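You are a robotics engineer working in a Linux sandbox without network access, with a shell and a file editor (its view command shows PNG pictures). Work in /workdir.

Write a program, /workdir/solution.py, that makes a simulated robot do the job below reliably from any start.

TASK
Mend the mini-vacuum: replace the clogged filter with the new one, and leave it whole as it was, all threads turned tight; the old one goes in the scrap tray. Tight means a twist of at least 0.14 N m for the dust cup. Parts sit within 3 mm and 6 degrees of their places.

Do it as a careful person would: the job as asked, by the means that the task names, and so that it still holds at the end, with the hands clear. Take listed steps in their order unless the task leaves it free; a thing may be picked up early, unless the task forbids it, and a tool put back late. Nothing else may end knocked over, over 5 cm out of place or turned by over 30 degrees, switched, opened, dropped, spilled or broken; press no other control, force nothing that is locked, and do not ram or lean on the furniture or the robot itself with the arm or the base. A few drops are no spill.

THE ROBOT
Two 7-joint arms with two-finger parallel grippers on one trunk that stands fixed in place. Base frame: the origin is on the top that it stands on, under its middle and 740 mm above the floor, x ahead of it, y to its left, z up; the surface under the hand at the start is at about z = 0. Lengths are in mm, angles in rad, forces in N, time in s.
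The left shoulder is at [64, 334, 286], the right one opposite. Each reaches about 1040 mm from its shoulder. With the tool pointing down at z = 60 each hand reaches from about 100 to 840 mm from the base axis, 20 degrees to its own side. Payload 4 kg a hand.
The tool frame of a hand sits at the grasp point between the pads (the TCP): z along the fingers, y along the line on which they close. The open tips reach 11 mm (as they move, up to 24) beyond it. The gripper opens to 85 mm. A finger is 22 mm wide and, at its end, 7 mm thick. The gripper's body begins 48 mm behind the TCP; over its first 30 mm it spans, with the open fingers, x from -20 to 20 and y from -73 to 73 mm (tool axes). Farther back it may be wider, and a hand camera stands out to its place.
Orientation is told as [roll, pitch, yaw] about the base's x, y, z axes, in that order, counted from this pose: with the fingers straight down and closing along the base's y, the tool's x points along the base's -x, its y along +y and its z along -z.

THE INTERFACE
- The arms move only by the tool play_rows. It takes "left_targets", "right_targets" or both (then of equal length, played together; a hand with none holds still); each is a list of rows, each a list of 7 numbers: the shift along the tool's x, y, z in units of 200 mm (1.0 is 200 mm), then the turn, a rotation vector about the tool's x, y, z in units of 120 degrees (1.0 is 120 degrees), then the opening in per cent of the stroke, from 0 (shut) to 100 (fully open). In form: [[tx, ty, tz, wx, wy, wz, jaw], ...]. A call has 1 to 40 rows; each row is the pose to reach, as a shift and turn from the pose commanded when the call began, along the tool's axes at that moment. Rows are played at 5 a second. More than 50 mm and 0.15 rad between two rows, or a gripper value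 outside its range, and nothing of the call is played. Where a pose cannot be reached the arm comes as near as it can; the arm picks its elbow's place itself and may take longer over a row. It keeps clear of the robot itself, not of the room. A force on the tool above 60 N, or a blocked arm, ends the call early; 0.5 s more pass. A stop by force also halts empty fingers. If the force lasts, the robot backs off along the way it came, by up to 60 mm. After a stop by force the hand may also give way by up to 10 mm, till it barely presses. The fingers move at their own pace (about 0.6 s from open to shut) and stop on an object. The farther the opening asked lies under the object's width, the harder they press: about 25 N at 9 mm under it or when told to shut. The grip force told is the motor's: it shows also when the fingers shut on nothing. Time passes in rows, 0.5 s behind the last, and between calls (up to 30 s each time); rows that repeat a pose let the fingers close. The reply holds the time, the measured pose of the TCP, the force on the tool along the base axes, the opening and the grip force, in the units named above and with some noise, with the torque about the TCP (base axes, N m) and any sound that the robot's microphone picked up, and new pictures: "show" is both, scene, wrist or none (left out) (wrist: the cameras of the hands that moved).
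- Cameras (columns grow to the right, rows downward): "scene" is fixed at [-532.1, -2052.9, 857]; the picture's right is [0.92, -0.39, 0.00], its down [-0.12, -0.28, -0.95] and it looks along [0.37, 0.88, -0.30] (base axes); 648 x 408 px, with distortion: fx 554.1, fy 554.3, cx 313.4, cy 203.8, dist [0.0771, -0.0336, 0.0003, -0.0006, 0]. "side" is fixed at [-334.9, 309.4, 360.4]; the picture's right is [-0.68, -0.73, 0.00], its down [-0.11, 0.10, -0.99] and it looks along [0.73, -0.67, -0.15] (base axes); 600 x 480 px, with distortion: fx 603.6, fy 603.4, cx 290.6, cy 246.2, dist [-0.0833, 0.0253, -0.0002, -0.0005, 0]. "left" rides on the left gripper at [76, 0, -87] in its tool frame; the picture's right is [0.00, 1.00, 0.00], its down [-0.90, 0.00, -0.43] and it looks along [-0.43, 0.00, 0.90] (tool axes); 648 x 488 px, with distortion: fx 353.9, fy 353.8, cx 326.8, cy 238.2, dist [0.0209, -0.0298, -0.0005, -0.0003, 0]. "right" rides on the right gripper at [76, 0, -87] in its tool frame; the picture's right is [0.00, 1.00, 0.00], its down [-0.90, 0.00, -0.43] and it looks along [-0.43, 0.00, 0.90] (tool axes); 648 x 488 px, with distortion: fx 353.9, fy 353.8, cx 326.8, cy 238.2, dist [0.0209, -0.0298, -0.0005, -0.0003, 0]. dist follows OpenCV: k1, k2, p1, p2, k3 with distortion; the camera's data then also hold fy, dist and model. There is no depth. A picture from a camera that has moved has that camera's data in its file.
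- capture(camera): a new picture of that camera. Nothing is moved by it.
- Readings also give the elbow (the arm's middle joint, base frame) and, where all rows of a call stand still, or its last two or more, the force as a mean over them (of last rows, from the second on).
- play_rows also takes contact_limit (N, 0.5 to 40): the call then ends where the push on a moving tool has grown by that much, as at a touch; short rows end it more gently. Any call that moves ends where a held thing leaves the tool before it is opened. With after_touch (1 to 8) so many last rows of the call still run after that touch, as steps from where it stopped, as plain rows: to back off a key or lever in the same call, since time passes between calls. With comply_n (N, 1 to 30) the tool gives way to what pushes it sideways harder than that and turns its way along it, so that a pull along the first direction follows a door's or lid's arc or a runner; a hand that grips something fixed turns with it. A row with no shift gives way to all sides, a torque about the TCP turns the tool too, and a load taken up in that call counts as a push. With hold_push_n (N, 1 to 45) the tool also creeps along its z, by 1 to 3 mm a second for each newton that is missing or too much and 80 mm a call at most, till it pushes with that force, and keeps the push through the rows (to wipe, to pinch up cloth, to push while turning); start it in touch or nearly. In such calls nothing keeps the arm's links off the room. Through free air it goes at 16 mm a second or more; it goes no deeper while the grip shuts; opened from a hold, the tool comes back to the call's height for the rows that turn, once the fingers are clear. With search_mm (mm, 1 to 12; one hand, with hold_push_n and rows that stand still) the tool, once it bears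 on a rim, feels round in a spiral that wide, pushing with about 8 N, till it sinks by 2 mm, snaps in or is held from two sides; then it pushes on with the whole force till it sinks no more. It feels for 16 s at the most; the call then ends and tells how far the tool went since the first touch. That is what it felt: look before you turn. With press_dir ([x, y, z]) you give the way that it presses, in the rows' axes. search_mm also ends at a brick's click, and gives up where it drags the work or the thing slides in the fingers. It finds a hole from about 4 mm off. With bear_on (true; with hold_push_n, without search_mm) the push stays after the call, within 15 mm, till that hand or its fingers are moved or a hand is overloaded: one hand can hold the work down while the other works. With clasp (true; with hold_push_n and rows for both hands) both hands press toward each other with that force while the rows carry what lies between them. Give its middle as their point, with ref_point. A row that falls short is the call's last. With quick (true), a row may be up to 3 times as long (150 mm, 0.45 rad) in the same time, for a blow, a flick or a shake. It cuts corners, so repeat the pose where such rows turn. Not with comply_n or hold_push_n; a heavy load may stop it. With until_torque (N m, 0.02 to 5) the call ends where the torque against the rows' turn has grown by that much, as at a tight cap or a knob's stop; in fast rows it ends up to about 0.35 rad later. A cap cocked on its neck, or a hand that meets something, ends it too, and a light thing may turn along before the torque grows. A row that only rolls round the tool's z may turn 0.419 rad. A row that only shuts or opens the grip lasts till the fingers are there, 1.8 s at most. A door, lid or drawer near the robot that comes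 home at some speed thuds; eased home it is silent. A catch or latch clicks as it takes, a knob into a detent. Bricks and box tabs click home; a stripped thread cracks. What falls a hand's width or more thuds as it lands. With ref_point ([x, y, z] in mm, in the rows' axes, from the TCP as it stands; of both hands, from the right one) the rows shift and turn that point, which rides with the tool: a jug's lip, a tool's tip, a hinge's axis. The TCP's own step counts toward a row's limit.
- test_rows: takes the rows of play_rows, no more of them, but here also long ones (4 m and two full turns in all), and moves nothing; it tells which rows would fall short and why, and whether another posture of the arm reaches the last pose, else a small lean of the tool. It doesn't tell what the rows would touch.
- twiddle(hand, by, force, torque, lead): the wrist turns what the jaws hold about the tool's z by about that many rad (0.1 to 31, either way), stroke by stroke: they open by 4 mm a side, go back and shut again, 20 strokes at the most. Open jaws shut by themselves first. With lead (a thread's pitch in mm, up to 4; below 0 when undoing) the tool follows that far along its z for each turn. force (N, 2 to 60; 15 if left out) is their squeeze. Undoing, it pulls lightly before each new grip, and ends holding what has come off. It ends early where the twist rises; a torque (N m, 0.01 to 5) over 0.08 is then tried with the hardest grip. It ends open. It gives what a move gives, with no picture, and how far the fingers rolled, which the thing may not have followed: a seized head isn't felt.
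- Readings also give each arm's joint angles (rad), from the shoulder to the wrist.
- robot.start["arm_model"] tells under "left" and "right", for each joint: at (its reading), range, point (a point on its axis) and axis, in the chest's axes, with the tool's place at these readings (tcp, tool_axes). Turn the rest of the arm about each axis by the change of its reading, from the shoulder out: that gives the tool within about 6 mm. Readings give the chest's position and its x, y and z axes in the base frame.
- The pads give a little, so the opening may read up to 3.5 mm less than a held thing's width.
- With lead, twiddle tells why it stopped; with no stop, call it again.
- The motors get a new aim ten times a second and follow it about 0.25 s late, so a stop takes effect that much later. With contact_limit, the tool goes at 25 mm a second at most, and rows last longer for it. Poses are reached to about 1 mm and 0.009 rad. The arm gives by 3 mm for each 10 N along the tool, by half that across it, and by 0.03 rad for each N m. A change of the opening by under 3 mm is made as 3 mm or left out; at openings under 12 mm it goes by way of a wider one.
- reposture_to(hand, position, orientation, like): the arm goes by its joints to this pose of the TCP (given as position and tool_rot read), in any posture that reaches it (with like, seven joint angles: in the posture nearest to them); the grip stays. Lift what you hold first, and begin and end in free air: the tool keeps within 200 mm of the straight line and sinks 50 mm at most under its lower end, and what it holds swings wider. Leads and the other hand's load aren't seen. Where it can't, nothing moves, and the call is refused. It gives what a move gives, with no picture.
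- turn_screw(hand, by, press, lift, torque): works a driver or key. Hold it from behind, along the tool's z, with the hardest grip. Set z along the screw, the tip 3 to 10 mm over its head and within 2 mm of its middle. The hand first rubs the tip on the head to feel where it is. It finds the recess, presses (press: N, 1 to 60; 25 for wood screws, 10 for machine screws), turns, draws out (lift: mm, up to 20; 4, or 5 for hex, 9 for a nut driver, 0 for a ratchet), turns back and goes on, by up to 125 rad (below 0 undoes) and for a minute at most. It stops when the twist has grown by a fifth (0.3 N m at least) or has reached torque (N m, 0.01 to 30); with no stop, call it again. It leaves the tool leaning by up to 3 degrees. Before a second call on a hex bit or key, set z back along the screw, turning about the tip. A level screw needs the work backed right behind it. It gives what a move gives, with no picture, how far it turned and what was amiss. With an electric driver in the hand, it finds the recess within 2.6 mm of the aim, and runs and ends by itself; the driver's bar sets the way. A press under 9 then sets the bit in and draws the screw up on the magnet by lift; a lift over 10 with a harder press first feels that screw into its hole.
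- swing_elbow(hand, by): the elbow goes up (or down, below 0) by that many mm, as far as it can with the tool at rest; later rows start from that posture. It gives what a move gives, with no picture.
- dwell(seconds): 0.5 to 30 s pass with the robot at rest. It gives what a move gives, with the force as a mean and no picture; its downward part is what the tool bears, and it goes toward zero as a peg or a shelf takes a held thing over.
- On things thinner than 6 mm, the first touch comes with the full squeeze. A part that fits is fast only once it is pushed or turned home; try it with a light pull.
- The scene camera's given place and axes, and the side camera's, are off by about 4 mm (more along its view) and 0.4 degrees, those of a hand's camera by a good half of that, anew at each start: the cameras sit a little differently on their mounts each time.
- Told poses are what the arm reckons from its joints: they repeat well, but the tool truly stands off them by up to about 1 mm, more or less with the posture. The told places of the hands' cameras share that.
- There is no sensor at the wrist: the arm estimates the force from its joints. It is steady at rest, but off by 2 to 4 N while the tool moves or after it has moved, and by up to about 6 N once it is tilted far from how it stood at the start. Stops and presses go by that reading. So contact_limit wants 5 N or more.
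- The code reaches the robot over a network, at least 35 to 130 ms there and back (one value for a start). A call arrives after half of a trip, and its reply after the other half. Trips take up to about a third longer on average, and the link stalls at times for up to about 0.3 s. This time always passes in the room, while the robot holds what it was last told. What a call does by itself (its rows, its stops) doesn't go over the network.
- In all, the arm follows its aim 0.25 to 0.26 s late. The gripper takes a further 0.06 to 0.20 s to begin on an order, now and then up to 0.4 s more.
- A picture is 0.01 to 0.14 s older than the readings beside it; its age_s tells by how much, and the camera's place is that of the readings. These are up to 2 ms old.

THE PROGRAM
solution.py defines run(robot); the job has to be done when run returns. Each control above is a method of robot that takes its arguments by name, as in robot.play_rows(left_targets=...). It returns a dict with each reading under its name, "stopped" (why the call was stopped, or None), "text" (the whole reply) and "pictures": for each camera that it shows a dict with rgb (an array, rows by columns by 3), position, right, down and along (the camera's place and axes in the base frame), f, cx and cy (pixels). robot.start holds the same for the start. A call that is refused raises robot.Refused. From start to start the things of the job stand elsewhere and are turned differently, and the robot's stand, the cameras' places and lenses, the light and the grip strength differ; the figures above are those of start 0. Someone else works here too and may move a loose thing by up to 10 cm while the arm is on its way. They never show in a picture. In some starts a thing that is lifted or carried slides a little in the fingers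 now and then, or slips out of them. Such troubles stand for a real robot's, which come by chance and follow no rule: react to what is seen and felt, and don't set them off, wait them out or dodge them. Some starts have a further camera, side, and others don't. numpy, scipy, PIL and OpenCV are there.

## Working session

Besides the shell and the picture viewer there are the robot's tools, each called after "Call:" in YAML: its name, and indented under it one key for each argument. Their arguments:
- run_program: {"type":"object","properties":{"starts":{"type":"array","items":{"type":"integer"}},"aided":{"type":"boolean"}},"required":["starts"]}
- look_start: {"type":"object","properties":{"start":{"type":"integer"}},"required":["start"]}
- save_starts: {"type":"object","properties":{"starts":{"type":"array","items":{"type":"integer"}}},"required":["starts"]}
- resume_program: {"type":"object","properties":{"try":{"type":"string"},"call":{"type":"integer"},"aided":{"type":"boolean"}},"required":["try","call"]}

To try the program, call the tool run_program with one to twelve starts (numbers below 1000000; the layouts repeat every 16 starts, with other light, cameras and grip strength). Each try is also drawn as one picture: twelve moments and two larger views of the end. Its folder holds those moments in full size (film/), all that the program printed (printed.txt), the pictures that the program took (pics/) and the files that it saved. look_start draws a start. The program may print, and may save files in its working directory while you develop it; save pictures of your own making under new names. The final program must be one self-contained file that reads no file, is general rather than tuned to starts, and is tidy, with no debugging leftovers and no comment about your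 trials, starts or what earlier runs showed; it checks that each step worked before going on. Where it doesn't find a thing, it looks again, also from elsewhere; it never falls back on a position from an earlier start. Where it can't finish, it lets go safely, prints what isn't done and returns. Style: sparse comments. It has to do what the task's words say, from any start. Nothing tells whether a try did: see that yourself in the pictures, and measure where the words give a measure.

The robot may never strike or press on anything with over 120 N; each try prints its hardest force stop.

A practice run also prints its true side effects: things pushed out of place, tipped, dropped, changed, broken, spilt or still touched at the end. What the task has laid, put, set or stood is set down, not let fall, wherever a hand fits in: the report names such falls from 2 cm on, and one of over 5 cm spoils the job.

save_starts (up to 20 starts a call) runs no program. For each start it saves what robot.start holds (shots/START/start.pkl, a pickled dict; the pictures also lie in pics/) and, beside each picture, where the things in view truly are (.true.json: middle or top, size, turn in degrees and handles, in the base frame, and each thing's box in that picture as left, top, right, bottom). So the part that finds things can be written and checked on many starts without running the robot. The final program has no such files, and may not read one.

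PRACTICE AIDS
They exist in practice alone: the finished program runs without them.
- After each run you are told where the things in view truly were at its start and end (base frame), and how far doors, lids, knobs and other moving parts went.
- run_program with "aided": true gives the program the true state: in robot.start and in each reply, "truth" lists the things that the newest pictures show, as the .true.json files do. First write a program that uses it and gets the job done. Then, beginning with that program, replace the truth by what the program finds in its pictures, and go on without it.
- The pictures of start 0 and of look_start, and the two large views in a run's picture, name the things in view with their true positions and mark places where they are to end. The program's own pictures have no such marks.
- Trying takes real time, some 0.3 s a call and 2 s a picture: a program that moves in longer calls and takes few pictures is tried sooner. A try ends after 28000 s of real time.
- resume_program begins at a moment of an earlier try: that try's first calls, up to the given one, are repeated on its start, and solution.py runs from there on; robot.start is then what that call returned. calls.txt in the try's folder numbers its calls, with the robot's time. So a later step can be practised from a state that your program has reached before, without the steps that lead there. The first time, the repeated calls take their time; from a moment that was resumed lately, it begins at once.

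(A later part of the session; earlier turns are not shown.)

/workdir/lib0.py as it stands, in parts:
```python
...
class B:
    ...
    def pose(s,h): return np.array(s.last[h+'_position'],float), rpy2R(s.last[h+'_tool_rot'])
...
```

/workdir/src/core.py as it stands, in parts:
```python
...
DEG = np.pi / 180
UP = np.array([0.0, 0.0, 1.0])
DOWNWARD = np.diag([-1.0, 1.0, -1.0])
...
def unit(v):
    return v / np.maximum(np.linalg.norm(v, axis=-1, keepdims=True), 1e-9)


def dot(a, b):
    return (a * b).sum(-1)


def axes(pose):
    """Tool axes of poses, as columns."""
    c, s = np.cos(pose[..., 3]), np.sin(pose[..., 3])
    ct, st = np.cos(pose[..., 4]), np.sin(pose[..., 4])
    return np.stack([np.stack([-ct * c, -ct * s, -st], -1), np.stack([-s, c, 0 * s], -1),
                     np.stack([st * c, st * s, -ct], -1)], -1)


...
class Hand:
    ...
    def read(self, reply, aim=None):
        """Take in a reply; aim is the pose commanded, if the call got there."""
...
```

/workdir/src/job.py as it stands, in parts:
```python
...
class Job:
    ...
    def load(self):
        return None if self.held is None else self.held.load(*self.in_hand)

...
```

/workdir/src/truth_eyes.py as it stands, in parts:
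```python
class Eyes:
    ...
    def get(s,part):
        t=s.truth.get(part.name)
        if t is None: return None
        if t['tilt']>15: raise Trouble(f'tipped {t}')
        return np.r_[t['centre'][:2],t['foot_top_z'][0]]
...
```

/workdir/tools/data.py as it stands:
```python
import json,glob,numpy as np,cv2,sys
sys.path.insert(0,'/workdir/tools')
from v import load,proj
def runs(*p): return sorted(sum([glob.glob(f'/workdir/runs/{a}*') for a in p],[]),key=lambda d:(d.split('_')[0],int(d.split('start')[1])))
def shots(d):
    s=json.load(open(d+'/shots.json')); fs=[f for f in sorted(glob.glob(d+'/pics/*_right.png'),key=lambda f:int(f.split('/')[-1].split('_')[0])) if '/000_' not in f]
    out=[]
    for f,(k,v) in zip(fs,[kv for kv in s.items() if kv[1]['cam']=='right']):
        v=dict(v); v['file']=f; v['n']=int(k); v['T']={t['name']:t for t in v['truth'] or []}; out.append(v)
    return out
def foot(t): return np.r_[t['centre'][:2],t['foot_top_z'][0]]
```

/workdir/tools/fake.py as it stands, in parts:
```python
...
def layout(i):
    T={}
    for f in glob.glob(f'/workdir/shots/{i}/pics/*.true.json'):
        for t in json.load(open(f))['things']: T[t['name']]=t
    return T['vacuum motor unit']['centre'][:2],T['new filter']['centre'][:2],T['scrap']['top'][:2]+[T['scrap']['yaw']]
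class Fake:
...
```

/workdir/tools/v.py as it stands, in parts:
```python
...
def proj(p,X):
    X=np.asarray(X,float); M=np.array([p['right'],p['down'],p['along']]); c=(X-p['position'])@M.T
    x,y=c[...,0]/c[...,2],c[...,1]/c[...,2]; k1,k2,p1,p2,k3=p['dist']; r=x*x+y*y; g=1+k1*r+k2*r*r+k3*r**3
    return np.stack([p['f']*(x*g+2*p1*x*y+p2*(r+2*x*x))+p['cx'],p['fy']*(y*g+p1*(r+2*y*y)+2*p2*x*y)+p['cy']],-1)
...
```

View /workdir/view/a.png

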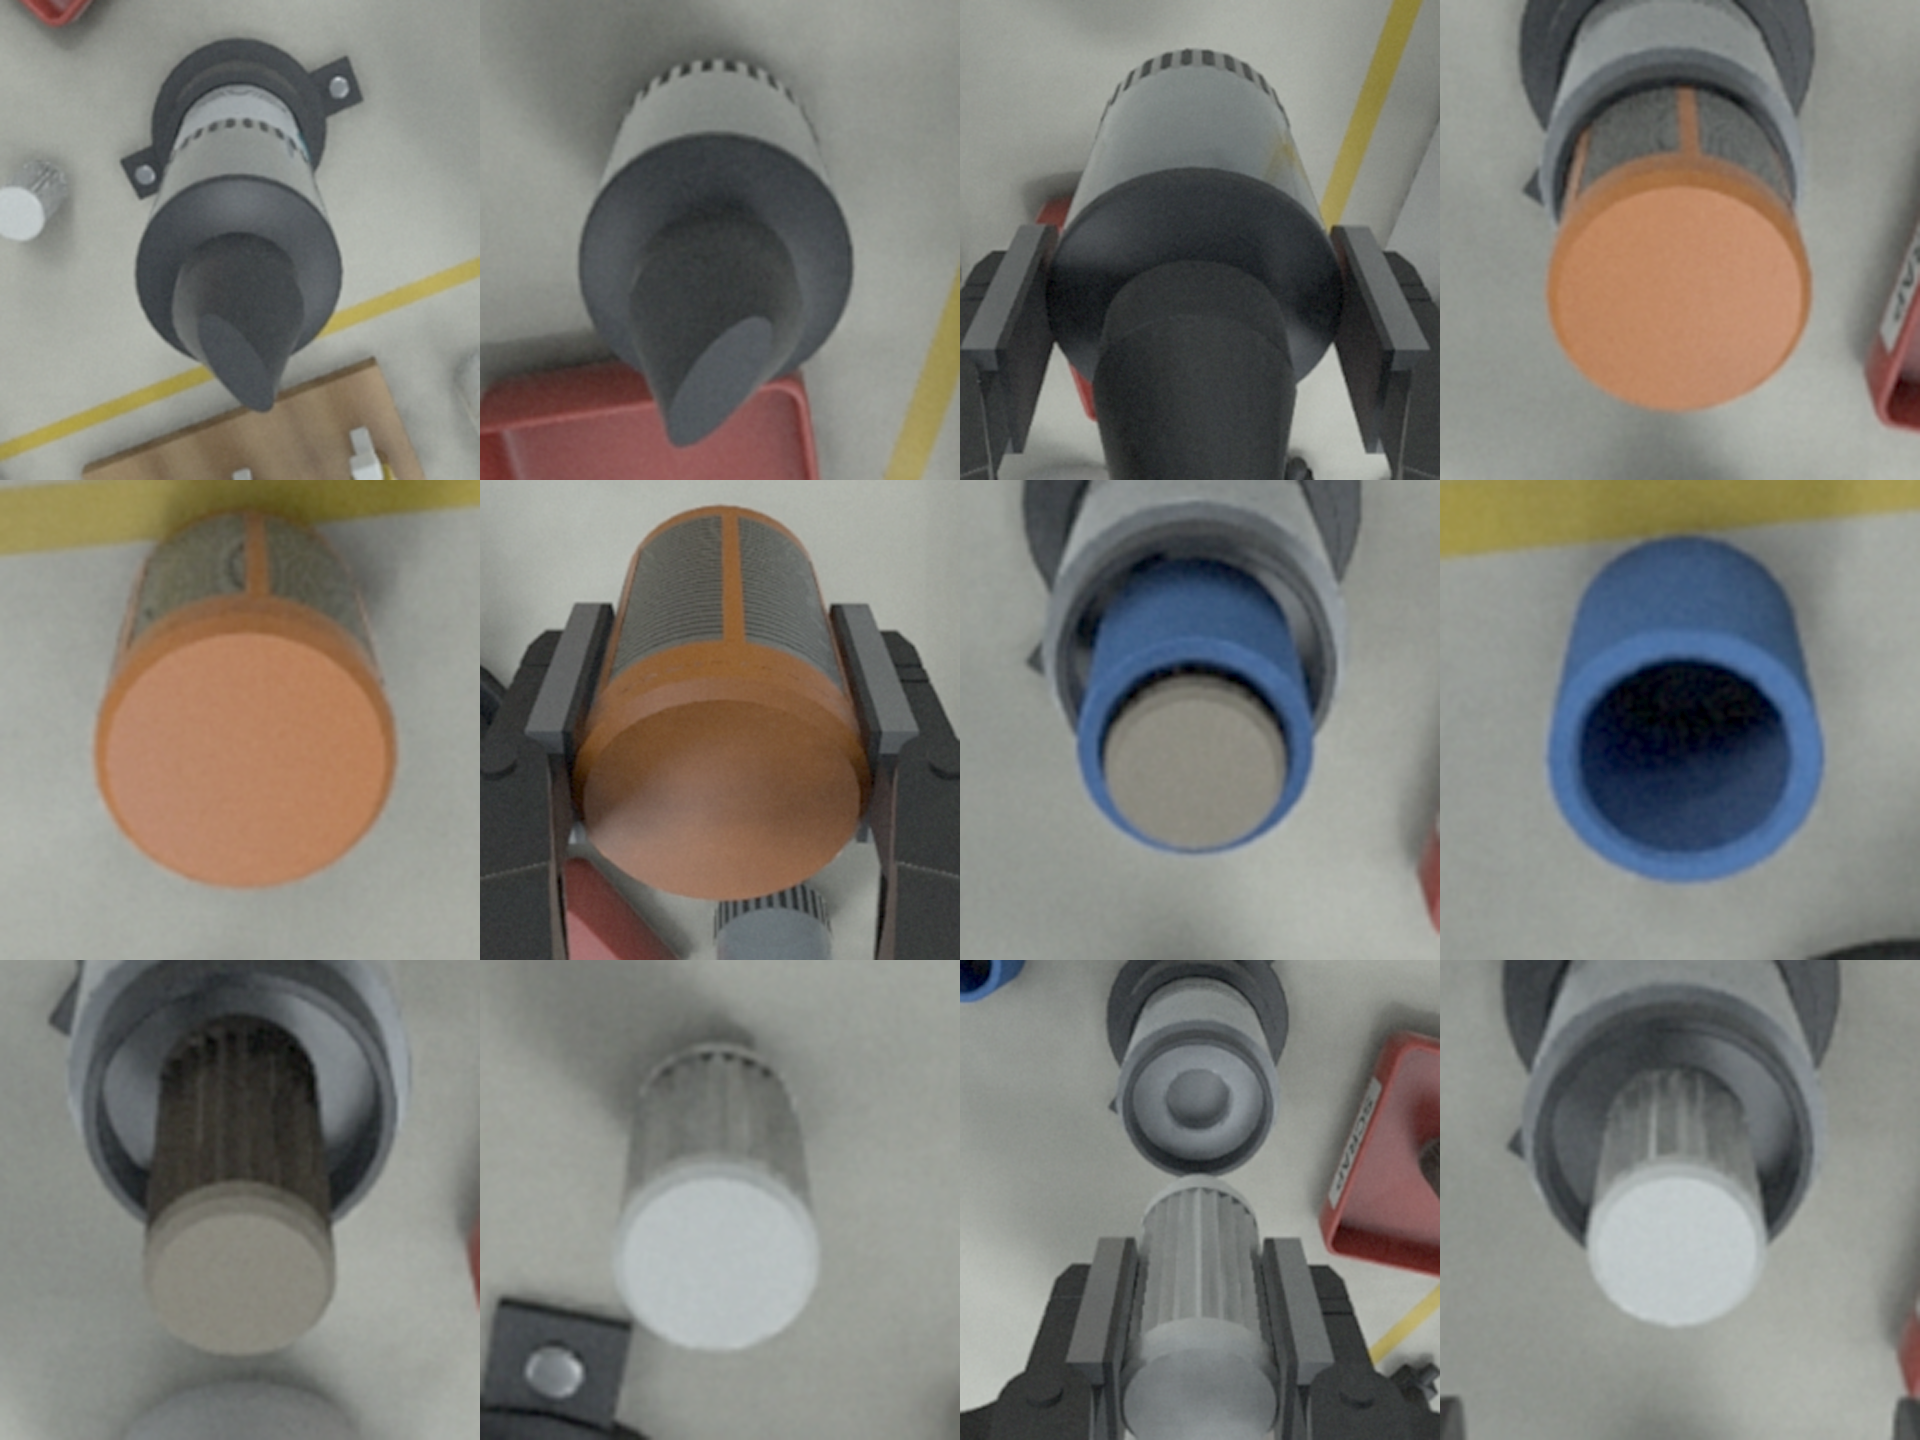

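```bash
cd /workdir && cat > /tmp/col.py <<'E'
import sys; sys.path.insert(0,'tools')
from data import *
from collections import defaultdict
np.set_printoptions(precision=2,suppress=True,linewidth=200)
def table(rgb):
    p=rgb[:300:4,::4].reshape(-1,3).astype(float)+1; c=np.log(p[:,[0,2]]/p[:,1:2]); ok=(abs(c)<.35).all(1)&(p[:,1]>np.percentile(p[:,1],40))
    m=np.median(c[ok],0); ok&=(abs(c-m)<.06).all(1); return np.median(p[ok],0)
D=defaultdict(list)
def at(p,X):
    u=proj(p,X).round().astype(int)
    if not(3<u[0]<644 and 3<u[1]<484): return None
    return np.median(p['rgb'][u[1]-1:u[1]+2,u[0]-1:u[0]+2].reshape(-1,3),0)+1
for d in runs('022','024','025'):
    S=shots(d); tabs=[]
    for i,s in enumerate(S[:49]):
        p=load(s['file']); t=table(p['rgb']); tabs.append(t)
    tabs=np.array(tabs); T0=np.median(tabs[:4],0); c=np.log(tabs[:,[0,2]]/tabs[:,1:2])
    print(d[-12:],T0,'G',tabs[:,1].min(),tabs[:,1].max(),'cast sd',c.std(0)) if d[-1] in '1357' else 0
    for i,s in enumerate(S[:49]):
        p=load(s['file']); T=s['T']; t=T0
        def add(k,n,h,r=0):
            if n not in T: return
            f=foot(T[n]); e=p['position']-f; e[2]=0; e/=np.linalg.norm(e); v=at(p,f+[0,0,h]+r*e)
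            if v is not None: v=v/t; D[k].append([np.log(v[0]/v[1]),np.log(v[2]/v[1]),v[1]])
        if i<4: add('new cap survey','new filter',60); add('tray','scrap tray',4); add('blue head','blue spray head',58); add('cup cap survey','dust cup',80,23); add('peg','peg board',20,30)
        if i==28: add('new cap gate','new filter',60); add('new body gate','new filter',25,13)
        if i==31: add('new cap hand','new filter',60); add('new body hand','new filter',25,13)
        if i==32: add('new cap fitted','new filter',60)
        if i in(18,23): add('old cap','clogged filter',60)
        if i==23: add('old body','clogged filter',30,13)
        if i==26: add('old cap hand','clogged filter',60); add('old body hand','clogged filter',30,13)
        if i in(13,17): add('shroud cap','mesh shroud',60); add('mesh','mesh shroud',25,21)
        if i==16: add('shroud cap hand','mesh shroud',60)
        if i==22: add('sleeve top','foam sleeve',44,16); add('sleeve side','foam sleeve',20,18)
        if i==21: add('sleeve side hand','foam sleeve',20,18)
        if i in(6,12): add('cup cap','dust cup',80,23); add('cup body','dust cup',40,28); add('nozzle','dust cup',131)
        if i==11: add('cup cap hand','dust cup',80,23); add('cup body hand','dust cup',40,28)
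for k,v in D.items():
    v=np.array(v); q=np.percentile(v,[8,50,92],axis=0); print(f'{k:18s} n{len(v):4d} r/g',q[:,0],'b/g',q[:,1],'G',q[:,2])
E
python3 /tmp/col.py 2>&1 | head -60
```

```text
s/022_start1 [118.5 114.5 105.5] G 89.0 124.0 cast sd [0.   0.01]
s/022_start3 [132.  132.5 127. ] G 87.0 148.0 cast sd [0.   0.01]
s/022_start7 [123.5 122.  112. ] G 96.0 128.0 cast sd [0. 0.]
s/024_start5 [130.5 126.  112. ] G 85.0 139.0 cast sd [0.   0.01]
s/024_start7 [125.5 124.5 114. ] G 88.0 133.0 cast sd [0.   0.01]
/024_start11 [145.5 143.5 128. ] G 98.0 155.0 cast sd [0.   0.01]
/024_start13 [154.5 157.5 152.5] G 111.0 169.0 cast sd [0.   0.01]
/024_start15 [137.5 133.  126. ] G 94.0 137.0 cast sd [0. 0.]
025_start117 [130.  134.  132.5] G 94.0 142.0 cast sd [0. 0.]
025_start121 [133.5 135.5 127.5] G 101.0 145.0 cast sd [0.   0.01]
025_start123 [130.5 132.5 132. ] G 98.0 137.0 cast sd [0. 0.]
025_start125 [136.5 141.5 130.5] G 107.0 149.0 cast sd [0.   0.01]
025_start127 [136.  135.5 123.5] G 90.0 142.0 cast sd [0.   0.01]
new cap survey     n 111 r/g [-0.04 -0.03 -0.02] b/g [0.06 0.07 0.08] G [0.8  1.2  1.37]
tray               n  99 r/g [0.68 0.81 0.97] b/g [-0.03  0.01  0.05] G [0.33 0.4  0.49]
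blue head          n  85 r/g [-0.62 -0.56 -0.45] b/g [0.59 0.63 0.66] G [0.42 0.5  0.55]
cup cap survey     n 112 r/g [-0.08 -0.05 -0.02] b/g [0.1  0.12 0.15] G [0.22 0.3  0.42]
peg                n  59 r/g [0.16 0.25 0.3 ] b/g [-0.35 -0.32 -0.18] G [0.4  0.5  0.63]
cup cap            n  54 r/g [-0.08 -0.04 -0.02] b/g [0.08 0.12 0.15] G [0.19 0.35 0.48]
cup body           n  56 r/g [-0.03 -0.02  0.05] b/g [-0.02  0.02  0.04] G [0.58 0.67 0.76]
cup cap hand       n  28 r/g [-0.11 -0.05 -0.01] b/g [0.07 0.14 0.17] G [0.13 0.19 0.35]
cup body hand      n  28 r/g [-0.06 -0.05 -0.04] b/g [0.04 0.05 0.07] G [0.57 0.63 0.71]
nozzle             n  49 r/g [-0.07 -0.04  0.04] b/g [-0.15  0.12  0.16] G [0.25 0.34 0.7 ]
shroud cap         n  55 r/g [0.51 0.55 0.6 ] b/g [-0.57 -0.42 -0.35] G [0.57 0.63 0.71]
mesh               n  55 r/g [-0.01  0.11  0.48] b/g [-0.4  -0.12  0.02] G [0.3  0.39 0.44]
sleeve side hand   n  24 r/g [-0.61 -0.58 -0.54] b/g [0.57 0.61 0.64] G [0.29 0.35 0.4 ]
old cap            n  50 r/g [0.04 0.05 0.07] b/g [-0.07 -0.05 -0.04] G [0.61 0.66 0.73]
old body           n  27 r/g [0.06 0.11 0.29] b/g [-0.17 -0.09 -0.04] G [0.09 0.15 0.18]
new cap gate       n  26 r/g [-0.04 -0.03 -0.02] b/g [0.06 0.07 0.07] G [1.02 1.15 1.31]
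new body gate      n  26 r/g [-0.03 -0.01  0.02] b/g [-0.03  0.01  0.04] G [0.33 0.45 0.6 ]
new cap hand       n  24 r/g [-0.04 -0.03 -0.02] b/g [0.05 0.07 0.09] G [0.37 0.75 1.07]
new cap fitted     n  26 r/g [-0.04 -0.03 -0.02] b/g [0.05 0.07 0.08] G [1.   1.26 1.4 ]
old cap hand       n  24 r/g [0.01 0.05 0.08] b/g [-0.07 -0.04 -0.01] G [0.26 0.33 0.51]
old body hand      n  24 r/g [0.07 0.12 0.21] b/g [-0.19 -0.12 -0.04] G [0.16 0.18 0.23]
sleeve side        n  24 r/g [-0.58 -0.53 -0.49] b/g [0.54 0.57 0.62] G [0.24 0.29 0.34]
shroud cap hand    n  24 r/g [0.46 0.49 0.55] b/g [-0.39 -0.33 -0.25] G [0.34 0.4  0.45]
sleeve top         n  23 r/g [-1.54 -0.55 -0.48] b/g [0.58 0.62 1.09] G [0.04 0.39 0.56]
new body hand      n  23 r/g [-0.03 -0.01  0.  ] b/g [0.01 0.04 0.05] G [0.51 0.56 0.7 ]
```

```bash
cd /workdir
cat > src/sight.py <<'E'


# Hue as log(r/g) and log(b/g) with its leeway, then the range of brightness; the bare table is (0, 0) and 1.
COLOURS = {"white": (-0.03, 0.07, 0.04, 0.3, 9), "tan": (0.05, -0.05, 0.05, 0.2, 0.95),
           "brown": (0.11, -0.1, 0.15, 0, 0.33), "dark": (-0.05, 0.11, 0.13, 0, 0.52),
           "orange": (0.53, -0.4, 0.22, 0, 9), "blue": (-0.57, 0.6, 0.3, 0, 9), "red": (0.8, 0, 0.3, 0, 9),
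           "table": (0, 0, 0.04, 0.4, 9)}


def fingertip(opening):
    return np.interp(opening, [0, 26, 56, 70, 85], [24, 23.5, 21, 17, 11])


def table_colour(pictures):
    pixels = np.vstack([cv2.blur(p["rgb"], (3, 3))[:300:4, ::4].reshape(-1, 3) for p in pictures]) + 1.0
    hue = np.log(pixels[:, ::2] / pixels[:, 1:2])
    keep = (abs(hue) < 0.35).all(1) & (pixels[:, 1] > np.percentile(pixels[:, 1], 40))
    for leeway in (0.06, 0.03):
        keep &= (abs(hue - np.median(hue[keep], 0)) < leeway).all(1)
    return np.median(pixels[keep], 0)


def sample(image, pixels):
    flat = pixels.reshape(-1, pixels.shape[-2], 2).astype(np.float32)
    return cv2.remap(image, flat, None, cv2.INTER_LINEAR).reshape(pixels.shape[:-1] + image.shape[2:])


class View:
    """A picture from a hand's camera, with maps of its edges and colours."""

    def __init__(self, picture, hand):
        self.picture = picture
        self.tcp, self.tool, self.opening = hand.pose[:3].copy(), hand.rotation, hand.opening
        self.maps = {}
        self.set_mount(np.zeros(6))

    def set_mount(self, error):
        """Correct the camera's told place by a shift and turn in its own axes."""
        told = np.array([self.picture[key] for key in ("right", "down", "along")], float).T
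        self.eye = self.picture["position"] + told @ error[:3]
        self.frame = told @ Rotation.from_rotvec(error[3:]).as_matrix()

    def project(self, points):
        p = self.picture
        local = (points - self.eye) @ self.frame
        x, y = np.moveaxis(np.clip(local[..., :2] / np.maximum(local[..., 2:], 1), -1.3, 1.3), -1, 0)
        k1, k2, p1, p2, k3 = p["dist"]
        square = x * x + y * y
        gain = 1 + square * (k1 + square * (k2 + square * k3))
        return np.stack([p["f"] * (x * gain + 2 * p1 * x * y + p2 * (square + 2 * x * x)) + p["cx"],
                         p["fy"] * (y * gain + 2 * p2 * x * y + p1 * (square + 2 * y * y)) + p["cy"]], -1)

    def develop(self, white):
        light = np.log(self.picture["rgb"].astype(np.float32) / white.astype(np.float32) + 0.1)
        grey = light.mean(-1)
        tensor = 0
        for channel, blur in ((grey, 0.9), (1.5 * (light[..., 0] - grey), 1.3), (1.5 * (light[..., 2] - grey), 1.3)):
            dy, dx = np.gradient(cv2.GaussianBlur(channel, (0, 0), blur))
            tensor = tensor + np.dstack([dx * dx - dy * dy, 2 * dx * dy, dx * dx + dy * dy])
        self.edges = tensor[..., :2] / (cv2.dilate(tensor[..., 2], np.ones((5, 5))) + 0.014 ** 2)[..., None]
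        smooth = cv2.GaussianBlur(self.picture["rgb"].astype(np.float32), (0, 0), 1.2) / white.astype(np.float32) + 0.01
        self.hue, self.brightness = np.log(smooth[..., ::2] / smooth[..., 1:2]), smooth[..., 1]
        self.clear = self.beside_fingers()

    def beside_fingers(self):
        clear = np.zeros(self.brightness.shape, np.float32)
        clear[3:-40, 3:-3] = 1
        half, tip = self.opening / 2, fingertip(self.opening)
        boxes = [(11.5, (half, half + 9), (tip - 40, tip)), (12, (half + 6, half + 15), (tip - 50, tip - 9)),
                 (20, (half + 3, half + 26), (tip - 62, tip - 38)), (20, (half / 2 + 6, 78), (-80, tip - 48))]
        for side in (-1, 1):
            for width, ys, zs in boxes:
                corners = np.array([(x, side * y, z) for x in (-width, width) for y in ys for z in zs])
                outline = cv2.convexHull(self.project(self.tcp + corners @ self.tool.T).round().astype(np.int32))
                cv2.fillConvexPoly(clear, outline, 0)
        return cv2.erode(clear, np.ones((3, 3)))

    def colour(self, name):
        if name not in self.maps:
            red, blue, leeway, least, most = COLOURS[name]
            off = np.hypot(self.hue[..., 0] - red, self.hue[..., 1] - blue) / leeway
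            lit = np.clip(np.minimum(self.brightness - least + 0.1, most + 0.1 - self.brightness) * 10, 0, 1)
            self.maps[name] = (lit / (1 + off ** 6)).astype(np.float32)
        return self.maps[name]

    def soft_edges(self, blur):
        if blur and blur not in self.maps:
            self.maps[blur] = cv2.GaussianBlur(self.edges, (0, 0), blur) * float(np.hypot(1, blur))
        return self.maps[blur] if blur else self.edges


class Lathe:
    """The look of a round thing, from its profile: rows of radius, height, weight of that ring as an edge,
    and the colour and outline weight of the face that follows, going from the top round the outside."""

    def __init__(self, *profile):
        corners = np.array([row[:2] for row in profile], float)
        run = np.diff(corners, axis=0)
        normals = unit(np.c_[-run[:, 1], run[:, 0]])
        rings, outlines, spots = [], [], []
        for i, (radius, height, weight, colour, outline) in enumerate(profile):
            before, after = normals[max(i - 1, 0)], normals[min(i, len(normals) - 1)]
            if weight:
                rings += [(radius, height, angle, weight, *before, *after) for angle in np.arange(-174, 180, 12) * DEG]
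            if outline:
                count = int(np.clip(np.linalg.norm(run[i]) / 6, 1, 6))
                outlines += [(*(corners[i] + run[i] * (k + 0.5) / count), side, outline, *after)
                             for k in range(count) for side in (-1, 1)]
            if colour:
                spots += [(*(corners[i] + run[i] * share), angle, list(COLOURS).index(colour), *after)
                          for share in (0.3, 0.75) for angle in np.arange(-160, 180, 40) * DEG]
        self.rings, self.outlines, self.spots = (np.array(rows, float).T for rows in (rings, outlines, spots))

    def marks(self, feet, ups, eye):
        """For each placement: points on edges, their directions and weights; spots, their colours and weights."""
        rise = dot(eye - feet, ups)[:, None]
        toward = eye - feet - rise * ups
        out = np.linalg.norm(toward, axis=1)[:, None]
        frames = np.stack([unit(toward), np.cross(ups, unit(toward)), ups], 1)

        def place(x, y, z):
            return np.stack(np.broadcast_arrays(x, y, z + 0 * out), -1) @ frames

        def facing(r, h, angle, nr, nh):
            return (nr * (out * np.cos(angle) - r) + nh * (rise - h)) / np.hypot(out, rise - h)

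        r, h, angle, weight, *normals = self.rings
        points = [place(r * np.cos(angle), r * np.sin(angle), h)]
        tangents = [place(-np.sin(angle), np.cos(angle), 0)]
        front = np.maximum(facing(r, h, angle, *normals[:2]), facing(r, h, angle, *normals[2:]))
        weights = [weight * np.clip(front * 12, 0, 1)]
        r, h, side, weight, nr, nh = self.outlines
        cos = (r - nh / nr * (rise - h)) / out
        sin = side * np.sqrt(np.maximum(1 - cos ** 2, 0))
        points.append(place(r * cos, r * sin, h))
        tangents.append(place(nh * cos, nh * sin, -nr))
        weights.append(weight * (abs(cos) < 0.9))
        r, h, angle, colour, nr, nh = self.spots
        return (feet[:, None] + np.hstack(points), np.hstack(tangents), np.hstack(weights),
                feet[:, None] + place(r * np.cos(angle), r * np.sin(angle), h), colour.astype(int),
                np.clip(facing(r, h, angle, nr, nh) * 3 - 0.2, 0, 1))


class TrayLook:
    """The rim and floor of the scrap tray; its axis is the long side."""

    def marks(self, feet, ways, eye):
        frames = np.stack([ways, np.cross(UP, ways), 0 * ways + UP], 1)
        steps = np.linspace(-0.85, 0.85, 12)
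        rim = np.array([(60 * s, 50 * side, 30, 1, 0, 0) for s in steps for side in (-1, 1)]
                       + [(60 * side, 50 * s, 30, 0, 1, 0) for s in steps for side in (-1, 1)])
        spots = np.array([(55 * x, 45 * y, 30) for x in np.linspace(-1, 1, 5) for y in np.linspace(-1, 1, 5)])
        return (feet[:, None] + rim[:, :3] @ frames, rim[:, 3:] @ frames, np.ones((len(feet), len(rim))),
                feet[:, None] + spots @ frames, np.full(len(spots), list(COLOURS).index("red")),
                np.ones((len(feet), len(spots))))


def match(view, look, feet, ups, blur=0, screens=()):
    """How well placements agree with a picture: in edges, in colours, and the share of them that is in sight."""
    points, tangents, weights, spots, colours, shown = look.marks(feet, ups, view.eye)

    def in_sight(marks, pixels):
        seen = sample(view.clear, pixels)
        if screens:
            rays = marks[:1, :, None] + unit(view.eye - marks[:1])[:, :, None] * np.arange(3, 130, 5)[:, None]
            seen = seen * (np.min([screen(rays) for screen in screens], (0, 3)) > -0.5)
        return seen

    pixels = view.project(points)
    dx, dy = np.moveaxis(unit(view.project(points + 0.5 * tangents) - pixels), -1, 0)
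    edge = sample(view.soft_edges(blur), pixels)
    seen = weights * in_sight(points, pixels)
    edges = (seen * (edge[..., 0] * (dy * dy - dx * dx) - 2 * edge[..., 1] * dx * dy)).sum(1) / (seen.sum(1) + 2)
    pixels = view.project(spots)
    shown = shown * in_sight(spots, pixels)
    agree = sum((shown * sample(view.colour(list(COLOURS)[c]), pixels))[:, colours == c].sum(1) for c in set(colours))
    return edges, agree / (shown.sum(1) + 0.5), seen.sum(1) / weights.sum(1)


def likeness(views, look, feet, ups, blur=0, screens=()):
    """One score, about 1 for a good match; of many views the worst are taken as hidden."""
    scores = []
    for view in views:
        edges, colours, share = match(view, look, feet, ups, blur, screens)
        scores.append((edges + 0.3) * (colours + 0.3) * np.minimum(share / 0.35, 1))
    return np.sort(scores, 0)[-(2 * len(views) + 1) // 3:].mean(0)


def fit(views, look, foot, up, shifts, turns=(), pivot=None, screens=()):
    """The best placement near a guess, within about these shifts and these turns round a pivot."""
    ways = np.vstack([np.c_[shifts, np.zeros((len(shifts), 3))]] + [np.r_[0, 0, 0, turn] for turn in turns])
    pivot = foot if pivot is None else pivot
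    pixels_per_mm = views[0].picture["f"] / np.linalg.norm(views[0].eye - foot)
    reach = np.linalg.norm(shifts, axis=1).max() * pixels_per_mm
    dice = np.random.default_rng(1)
    count = 40 * len(ways) ** 2
    best, scatter = np.zeros(len(ways)), np.eye(len(ways)) * 0.6
    while True:
        tries = best + np.vstack([0 * best, dice.normal(size=(count, len(ways)))]) @ scatter
        moves = tries @ ways
        turned = Rotation.from_rotvec(moves[:, 3:])
        feet, ups = pivot + turned.apply(foot - pivot) + moves[:, :3], turned.apply(up)
        blur = 3 if reach > 18 else 1.5 if reach > 7 else 0
        scores = likeness(views, look, feet, ups, blur, screens)
        order = np.argsort(0.02 * dot(tries, tries) - scores)
        if reach < 0.7:
            return feet[order[0]], ups[order[0]], scores[order[0]]
        best, elite = tries[order[0]], tries[order[:count // 12]]
        spread = 0.12 * scatter.T @ scatter + 0.6 * (elite - best).T @ (elite - best) / len(elite)
        scatter, reach = np.linalg.cholesky(spread).T, reach * 0.55
E
cat > tools/lab.py <<'E'
"""offline vision bench"""
import sys,types,time; sys.path.insert(0,'/workdir/tools')
from data import *
def src(*names): return ''.join(open(f'/workdir/src/{n}.py').read() for n in names)
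m=types.ModuleType('sol'); sys.modules['sol']=m; G=m.__dict__
import os
exec(compile(src('core','sight','parts',*(['eyes'] if os.path.exists('/workdir/src/eyes.py') else [])),'sol','exec'),G)
globals().update({k:v for k,v in G.items() if not k.startswith('__')})
np.set_printoptions(precision=2,suppress=True,linewidth=200)
class H:
    side='right'
    def __init__(s,r):
        s.pose=np.r_[r['right_position'],0,0]; s.rotation=Rotation.from_euler('xyz',r['right_tool_rot']).as_matrix()@DOWNWARD; s.opening=r['right_opening']
def view_of(s,white=None,mount=None):
    v=View(load(s['file']),H(s['reply']))
    if mount is not None: v.set_mount(mount)
    if white is not None: v.develop(white)
    return v
def white_of(S): return table_colour([load(s['file']) for s in S[:4]])
def draw(v,items,c=None,w=None,size=480,mask=True):
    im=(255*(v.picture['rgb'][:,:,::-1]/255.)**.65).astype(np.uint8).copy()
    if mask: im[(cv2.dilate(v.clear,np.ones((3,3)))-v.clear)>0]=(255,0,255)
    if c is None: o=np.zeros(2); k=1
    else:
        u=v.project(np.asarray(c,float)).round().astype(int); u=np.clip(u,0,[647,487]); im=cv2.copyMakeBorder(im,300,300,300,300,0)[u[1]+300-w:u[1]+300+w,u[0]+300-w:u[0]+300+w]; k=size/(2*w); o=u-w-.5
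        im=cv2.resize(im,(size,size),interpolation=cv2.INTER_CUBIC)
    for look,f,a in items:
        P,T,W,Sp,C,Sh=look.marks(np.array([f],float),np.array([a],float),v.eye)
        for p,x in zip((v.project(P[0])-o)*k-.5,W[0]):
            if x>.1: cv2.circle(im,tuple((p*16).round().astype(int)),20 if k>1.5 else 10,(0,255,0),-1,cv2.LINE_AA,4)
    return im
def sheet(ims,cols,out='/workdir/view/a.png'):
    ims=list(ims)+[ims[0]*0]*(-len(ims)%cols); cv2.imwrite(out,np.vstack([np.hstack(ims[i:i+cols]) for i in range(0,len(ims),cols)]))
E
cat > /tmp/t1.py <<'E'
import sys; sys.path.insert(0,'tools')
from lab import *
S=shots('runs/025_start120'); w=white_of(S); print(w)
ims=[]
for i in (0,11,21,31,28,32):
    t=time.time(); v=view_of(S[i],w); print(time.time()-t)
    ims.append(draw(v,[])); e=np.linalg.norm(v.edges,axis=2)
    ims.append(np.dstack([(e*255).astype(np.uint8)]*3)//4*3+np.dstack([v.colour('table')*60,v.colour('white')*0,v.colour('white')*63]).astype(np.uint8))
sheet([cv2.resize(i,None,fx=.75,fy=.75,interpolation=cv2.INTER_AREA) for i in ims],4)
E
python3 /tmp/t1.py 2>&1 | tail -8
```

```text
[127. 131. 122.]
0.08263492584228516
0.06284880638122559
0.05418658256530762
0.056516408920288086
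0.05555915832519531
0.05651044845581055
```

View /workdir/view/a.png

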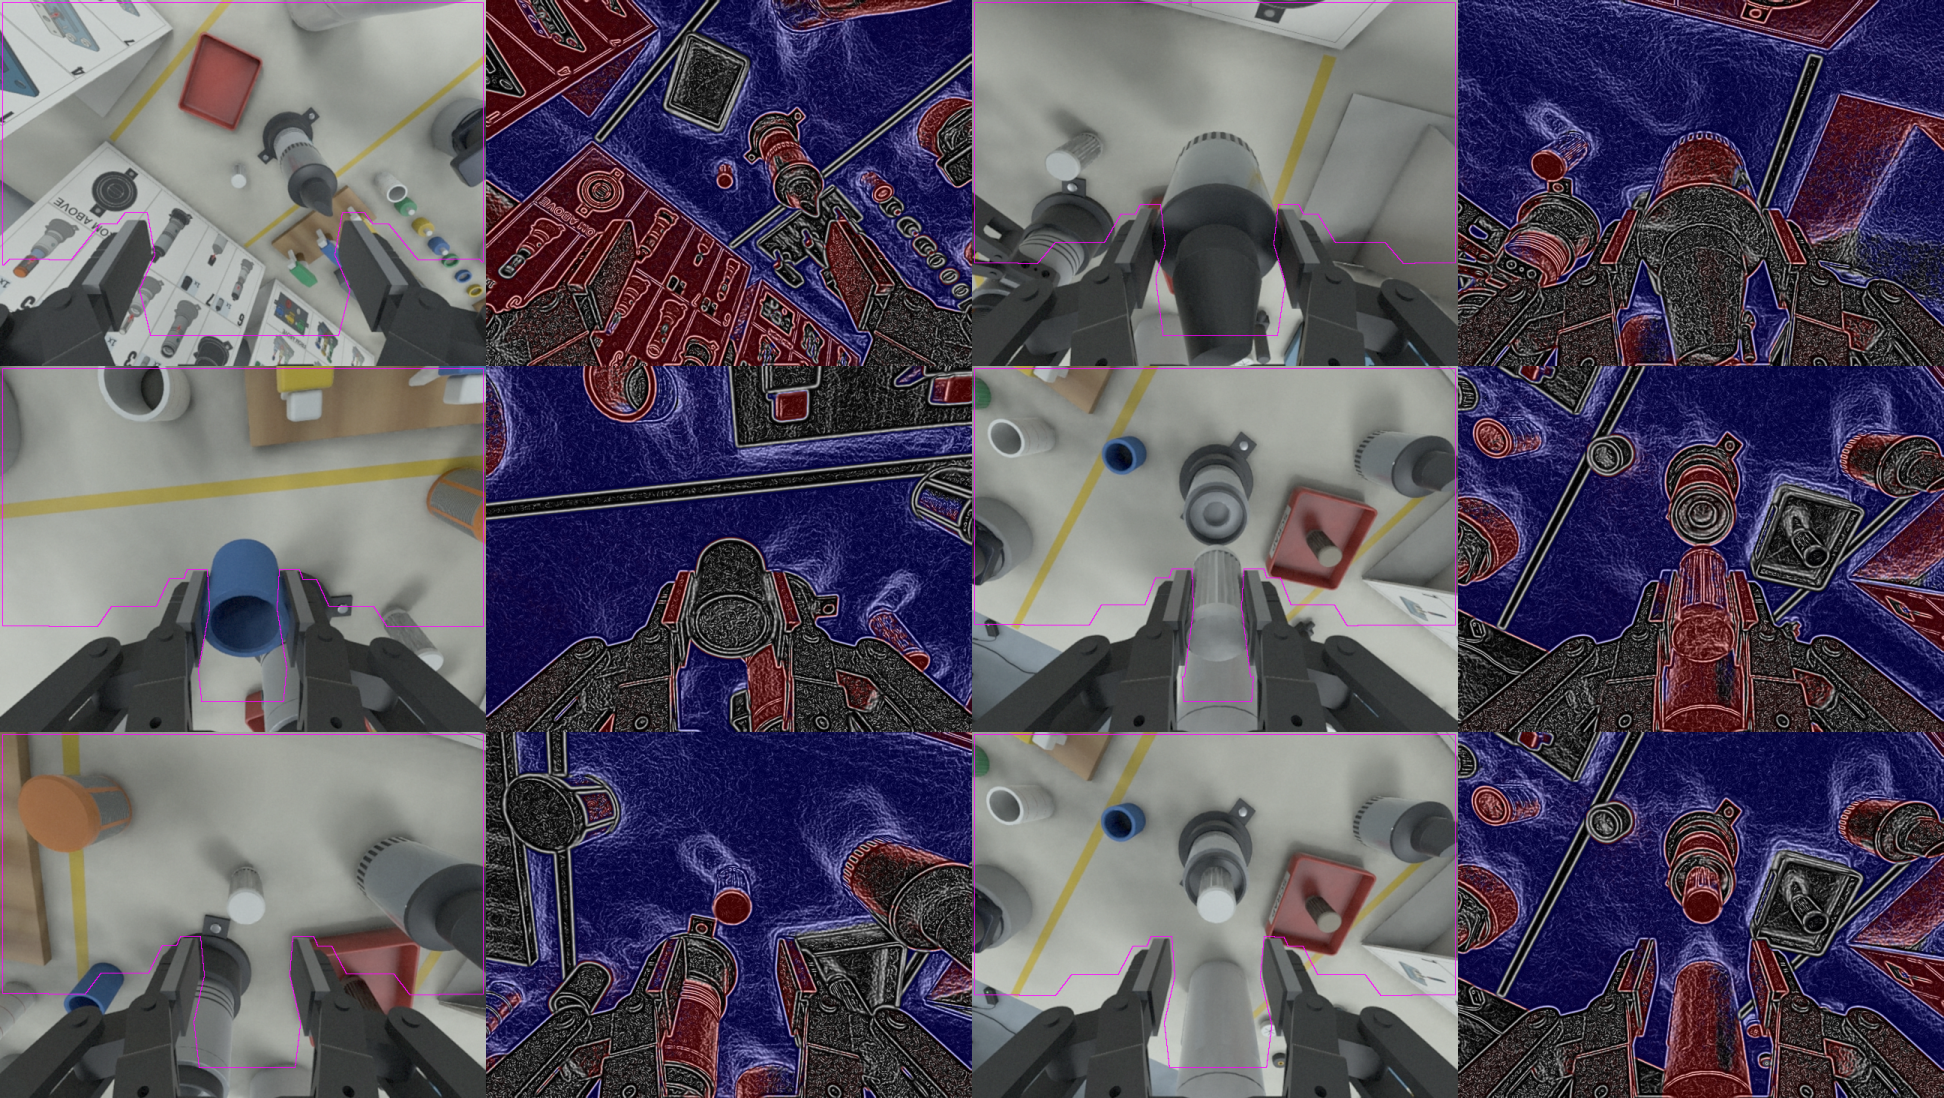

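```bash
cd /workdir && python3 - <<'E'
s=open('src/sight.py').read()
s=s.replace("white.astype(np.float32) + 0.1)","white.astype(np.float32) + 0.25)").replace("0.014 ** 2","0.013 ** 2")
s=s.replace("(20, (half / 2 + 6, 78), (-80, tip - 48))","(20, (half / 2 + 6, half / 2 + 48), (-80, tip - 56))")
open('src/sight.py','w').write(s)
E
cat > /tmp/looks.py <<'E'
LOOKS={
'dust cup':Lathe((0,131,0,'dark',0),(8,131,0,'dark',0),(16,100,0,'dark',0.5),(16,86,0,'dark',0),(28,77,1.5,None,.3),(28,11,.5,None,.3),(28,0,.5,None,0),(25,0,.3,None,0),(0,0,0,None,0)),
'mesh shroud':Lathe((0,60,0,'orange',0),(19.7,60,1,None,0),(21.5,58,1,'orange',1),(21.5,50,1,None,.7),(21.5,3,.5,None,0),(21.5,0,1,None,0),(19.5,0,.3,None,0),(0,0,0,None,0)),
'foam sleeve':Lathe((0,44,0,None,0),(14,44,1,'blue',0),(17.7,44,1,'blue',1),(17.7,0,1,'blue',0),(14,0,1,None,0),(0,0,0,None,0)),
'clogged filter':Lathe((0,60,0,'tan',0),(12,60,1,None,0),(13,58.5,1,None,0),(13,56,1,'brown',1),(13,10,.5,None,0),(13,8,.7,None,0),(10.5,8,0,None,.5),(10.5,0,.5,'tan',0),(0,0,0,None,0)),
'new filter':Lathe((0,60,0,'white',0),(12,60,1,None,0),(13,58.5,1,None,0),(13,56,1,None,.7),(13,10,.5,None,0),(13,8,.7,None,0),(10.5,8,0,None,.5),(10.5,0,.5,'white',0),(0,0,0,None,0)),
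}
XY=np.eye(3)[:2]
def calib(views,V,look,h=195):
    err=np.zeros(6); V=np.array(V,float)
    for reach in (5,2):
        px=[v.project(fit([v],look,np.r_[V,118],UP,XY*reach)[0]+(h-118)*UP) for v in views]
        def res(x):
            for v in views: v.set_mount(x[:6])
            return np.r_[np.ravel([(v.project(np.r_[x[6:],h])-p)*np.linalg.norm(v.eye-np.r_[x[6:],h])/354/.4 for v,p in zip(views,px)]),x[:3]/1.5,x[3:6]/(.17*DEG)]
        r=least_squares(res,np.r_[err,V],x_scale=[1,1,1,.003,.003,.003,1,1],loss='soft_l1'); res(r.x); err,V=r.x[:6],r.x[6:]
    return err,V,res(r.x)[:-6]*.4
E
cat > /tmp/t2.py <<'E'
import sys,pickle; sys.path.insert(0,'tools')
from lab import *
exec(open('/tmp/looks.py').read())
M={}
for d in runs('022','024','025'):
    S=shots(d); w=white_of(S); vs=[view_of(s,w) for s in S[:7]]; V0=S[0]['T']['dust cup']['centre'][:2] if 'dust cup' in S[0]['T'] else S[4]['T']['dust cup']['centre'][:2]
    t=time.time(); err,V,r=calib(vs,V0,LOOKS['dust cup']); M[d]=(w,err)
    print(d[-12:],err[:3],err[3:]/DEG,V-V0,'rms %.2f max %.2f'%(r.std(),abs(r).max()),'%.1fs'%(time.time()-t))
print(np.mean([e for w,e in M.values()],0)*[1,1,1,57,57,57],np.std([e for w,e in M.values()],0)*[1,1,1,57,57,57])
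pickle.dump(M,open('/tmp/M.pkl','wb'))
E
python3 /tmp/t2.py 2>&1 | tail -32
```

```text
s/022_start1 [-1.36  0.37  0.53] [-0.1   0.13 -0.11] [-1.66  1.38] rms 0.90 max 2.67 1.0s
s/022_start2 [-2.48 -4.41  0.3 ] [-0.29  0.   -0.01] [-1.43 -1.86] rms 0.86 max 2.46 1.1s
s/022_start3 [-1.08 -0.73  0.56] [-0.09  0.1  -0.09] [ 0.35 -1.96] rms 0.72 max 1.88 1.2s
s/022_start7 [-0.62 -0.86 -0.89] [-0.19  0.21  0.07] [-0.23 -1.31] rms 0.96 max 2.72 0.4s
s/024_start4 [ 0.17 -1.45 -1.29] [-0.24 -0.04  0.08] [-1.16 -0.77] rms 0.15 max 0.28 0.4s
s/024_start5 [-1.62  3.   -1.59] [-0.12  0.08 -0.01] [-2.25 -0.17] rms 0.16 max 0.26 0.4s
s/024_start6 [-1.27  1.85 -2.41] [-0.11 -0.06  0.08] [0.2  1.94] rms 0.19 max 0.35 0.4s
s/024_start7 [-0.58  0.1  -0.45] [-0.01  0.21 -0.1 ] [ 0.16 -1.12] rms 0.24 max 0.71 0.4s
s/024_start8 [0.04 2.05 1.12] [-0.11  0.16  0.02] [ 0.53 -1.56] rms 0.18 max 0.33 0.6s
s/024_start9 [-0.56 -0.57  5.18] [ 0.03  0.05 -0.13] [-1.51 -0.15] rms 0.22 max 0.53 0.5s
/024_start10 [2.54 0.13 1.1 ] [-0.1   0.24  0.02] [-0.18  1.37] rms 0.38 max 1.14 0.4s
/024_start11 [ 0.02 -0.53 -3.33] [-0.18  0.17 -0.1 ] [ 1.42 -0.91] rms 0.18 max 0.41 0.6s
/024_start12 [-0.19 -1.62 -0.07] [-0.09  0.01 -0.02] [1.64 1.08] rms 0.25 max 0.55 0.5s
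/024_start13 [-0.77  3.56  0.01] [-0.14 -0.19  0.05] [ 1.12 -0.67] rms 0.10 max 0.19 0.4s
/024_start14 [ 0.66  1.81 -3.27] [-0.24  0.23 -0.06] [-2.21 -0.3 ] rms 0.23 max 0.58 0.4s
/024_start15 [-0.13 -0.15  2.34] [ 0.19 -0.    0.04] [0.7  0.89] rms 0.20 max 0.41 0.4s
025_start116 [-0.32  1.5  -0.87] [-0.19 -0.08  0.06] [-0.19 -1.68] rms 0.14 max 0.25 0.4s
025_start117 [-1.15 -0.6  -0.35] [-0.16  0.04 -0.  ] [-2.04  0.11] rms 0.22 max 0.54 0.4s
025_start118 [ 0.83 -0.17 -0.79] [-0.12  0.07 -0.  ] [ 0.9  -0.58] rms 0.16 max 0.29 0.4s
025_start119 [ 0.07 -1.71 -0.39] [ 0.01  0.09 -0.07] [-0.5  -0.74] rms 0.15 max 0.30 0.4s
025_start120 [-0.26  0.68  0.9 ] [-0.09  0.21 -0.07] [0.62 1.21] rms 0.23 max 0.68 0.4s
025_start121 [1.51 2.93 0.19] [-0.24 -0.    0.09] [-1.7  -1.17] rms 0.15 max 0.27 0.4s
025_start122 [-0.62 -0.59 -0.62] [-0.   -0.02  0.04] [ 0.27 -1.2 ] rms 0.12 max 0.26 0.6s
025_start123 [1.74 1.52 0.96] [-0.07 -0.06 -0.05] [-1.53 -1.02] rms 0.19 max 0.45 0.6s
025_start124 [-0.85  0.48 -1.12] [-0.22  0.11 -0.09] [-1.01  1.08] rms 0.23 max 0.62 0.6s
025_start125 [-0.12  0.34 -0.88] [-0.22  0.03 -0.  ] [-1.23  0.25] rms 0.19 max 0.38 0.6s
025_start126 [-1.25  2.36  1.05] [-0.22  0.    0.08] [-1.63  1.16] rms 0.23 max 0.40 0.6s
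025_start127 [-0.02 -1.18  1.59] [0.19 0.05 0.04] [-1.21 -1.61] rms 0.18 max 0.37 0.6s
[-0.27  0.29 -0.09 -0.11  0.06 -0.01] [1.04 1.7  1.66 0.12 0.11 0.07]
```

```bash
cd /workdir && cat > /tmp/t3.py <<'E'
import sys,pickle; sys.path.insert(0,'tools')
from lab import *
exec(open('/tmp/looks.py').read())
LOOKS['motor']=Lathe((0,129,0,None,0),(22.2,129,1,None,0),(24,129,1,None,0),(24,118,0,None,0),(28,118,1,'white',1),(28,60,0,None,0))
M=pickle.load(open('/tmp/M.pkl','rb'))
plan={'dust cup':([4,5,6,12,8,11],(12,34),(-4,100)),'mesh shroud':([13,17,38,42,14,16],(14,26),(-4,66)),'foam sleeve':([18,22,33,19,21],(10,22),(-4,50)),'clogged filter':([23,27,24,26],(6,17),(-4,66)),'new filter':([28,32,29,31],(6,17),(-4,66)),'motor':([31,25],(6,48),(0,136))}
acc={}
for d in runs('024','025'):
    S=shots(d); w,err=M[d]; cache={}
    for n,(idx,rr,hh) in plan.items():
        R,Hh=np.meshgrid(np.arange(*rr,.2),np.arange(*hh,.25)[::-1])
        for i in idx:
            if i>=len(S)-3: continue
            s=S[i]; t=s['T'].get(n if n!='motor' else 'vacuum motor unit')
            if t is None or t['tilt']>1: continue
            v=cache.get(i) or cache.setdefault(i,view_of(s,w,err)); f=foot(t)
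            if n=='motor': f[2]=0
            if 'feel' in s['who'] and n!='motor': f,_,sc=fit([v],LOOKS[n],f,UP,np.eye(3)*[4,4,2])
            else: f,_,sc=fit([v],LOOKS[n],f,UP,XY*4)
            e=v.eye-f; a0=np.arctan2(e[1],e[0])
            for key,angs in(('near',np.arange(-66,67,11)),('far',np.arange(100,261,12))):
                tot=0;cnt=0
                for a in a0+angs*DEG:
                    P=f+np.stack([R*np.cos(a),R*np.sin(a),Hh],-1); px=v.project(P); dx,dy=np.moveaxis(unit(v.project(P+[-np.sin(a)*.3,np.cos(a)*.3,0])-px),-1,0); E=sample(v.edges,px); c=sample(v.clear,px)
                    tot=tot+c*(E[...,0]*(dy*dy-dx*dx)-2*E[...,1]*dx*dy); cnt=cnt+c
                A=acc.setdefault((n,key),[0,0,R,Hh]); A[0]=A[0]+tot; A[1]=A[1]+cnt
import matplotlib; matplotlib.use('Agg'); import matplotlib.pyplot as plt
fig,ax=plt.subplots(1,6,figsize=(20,14))
for a,n in zip(ax,plan):
    N,F=acc[n,'near'],acc[n,'far']; im=np.clip(np.dstack([N[0]/(N[1]+3),N[0]/(N[1]+3)*.5+F[0]/(F[1]+3)*.5,F[0]/(F[1]+3)])*1.6,0,1)
    rr,hh=plan[n][1:]; a.imshow(im,extent=[rr[0]-.1,rr[1]-.1,hh[0]-.12,hh[1]-.12],aspect='auto'); a.set_title(n); a.set_yticks(np.arange(hh[0],hh[1],2 if hh[1]<90 else 4)); a.set_xticks(np.arange(rr[0],rr[1],2 if n!='motor' else 4)); a.grid(alpha=.2)
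plt.tight_layout(); plt.savefig('view/a.png',dpi=95)
E
python3 /tmp/t3.py 2>&1 | tail -5
```

```text
Traceback (most recent call last):
  File "/tmp/t3.py", line 27, in <module>
    import matplotlib; matplotlib.use('Agg'); import matplotlib.pyplot as plt
    ^^^^^^^^^^^^^^^^^
ModuleNotFoundError: No module named 'matplotlib'
```

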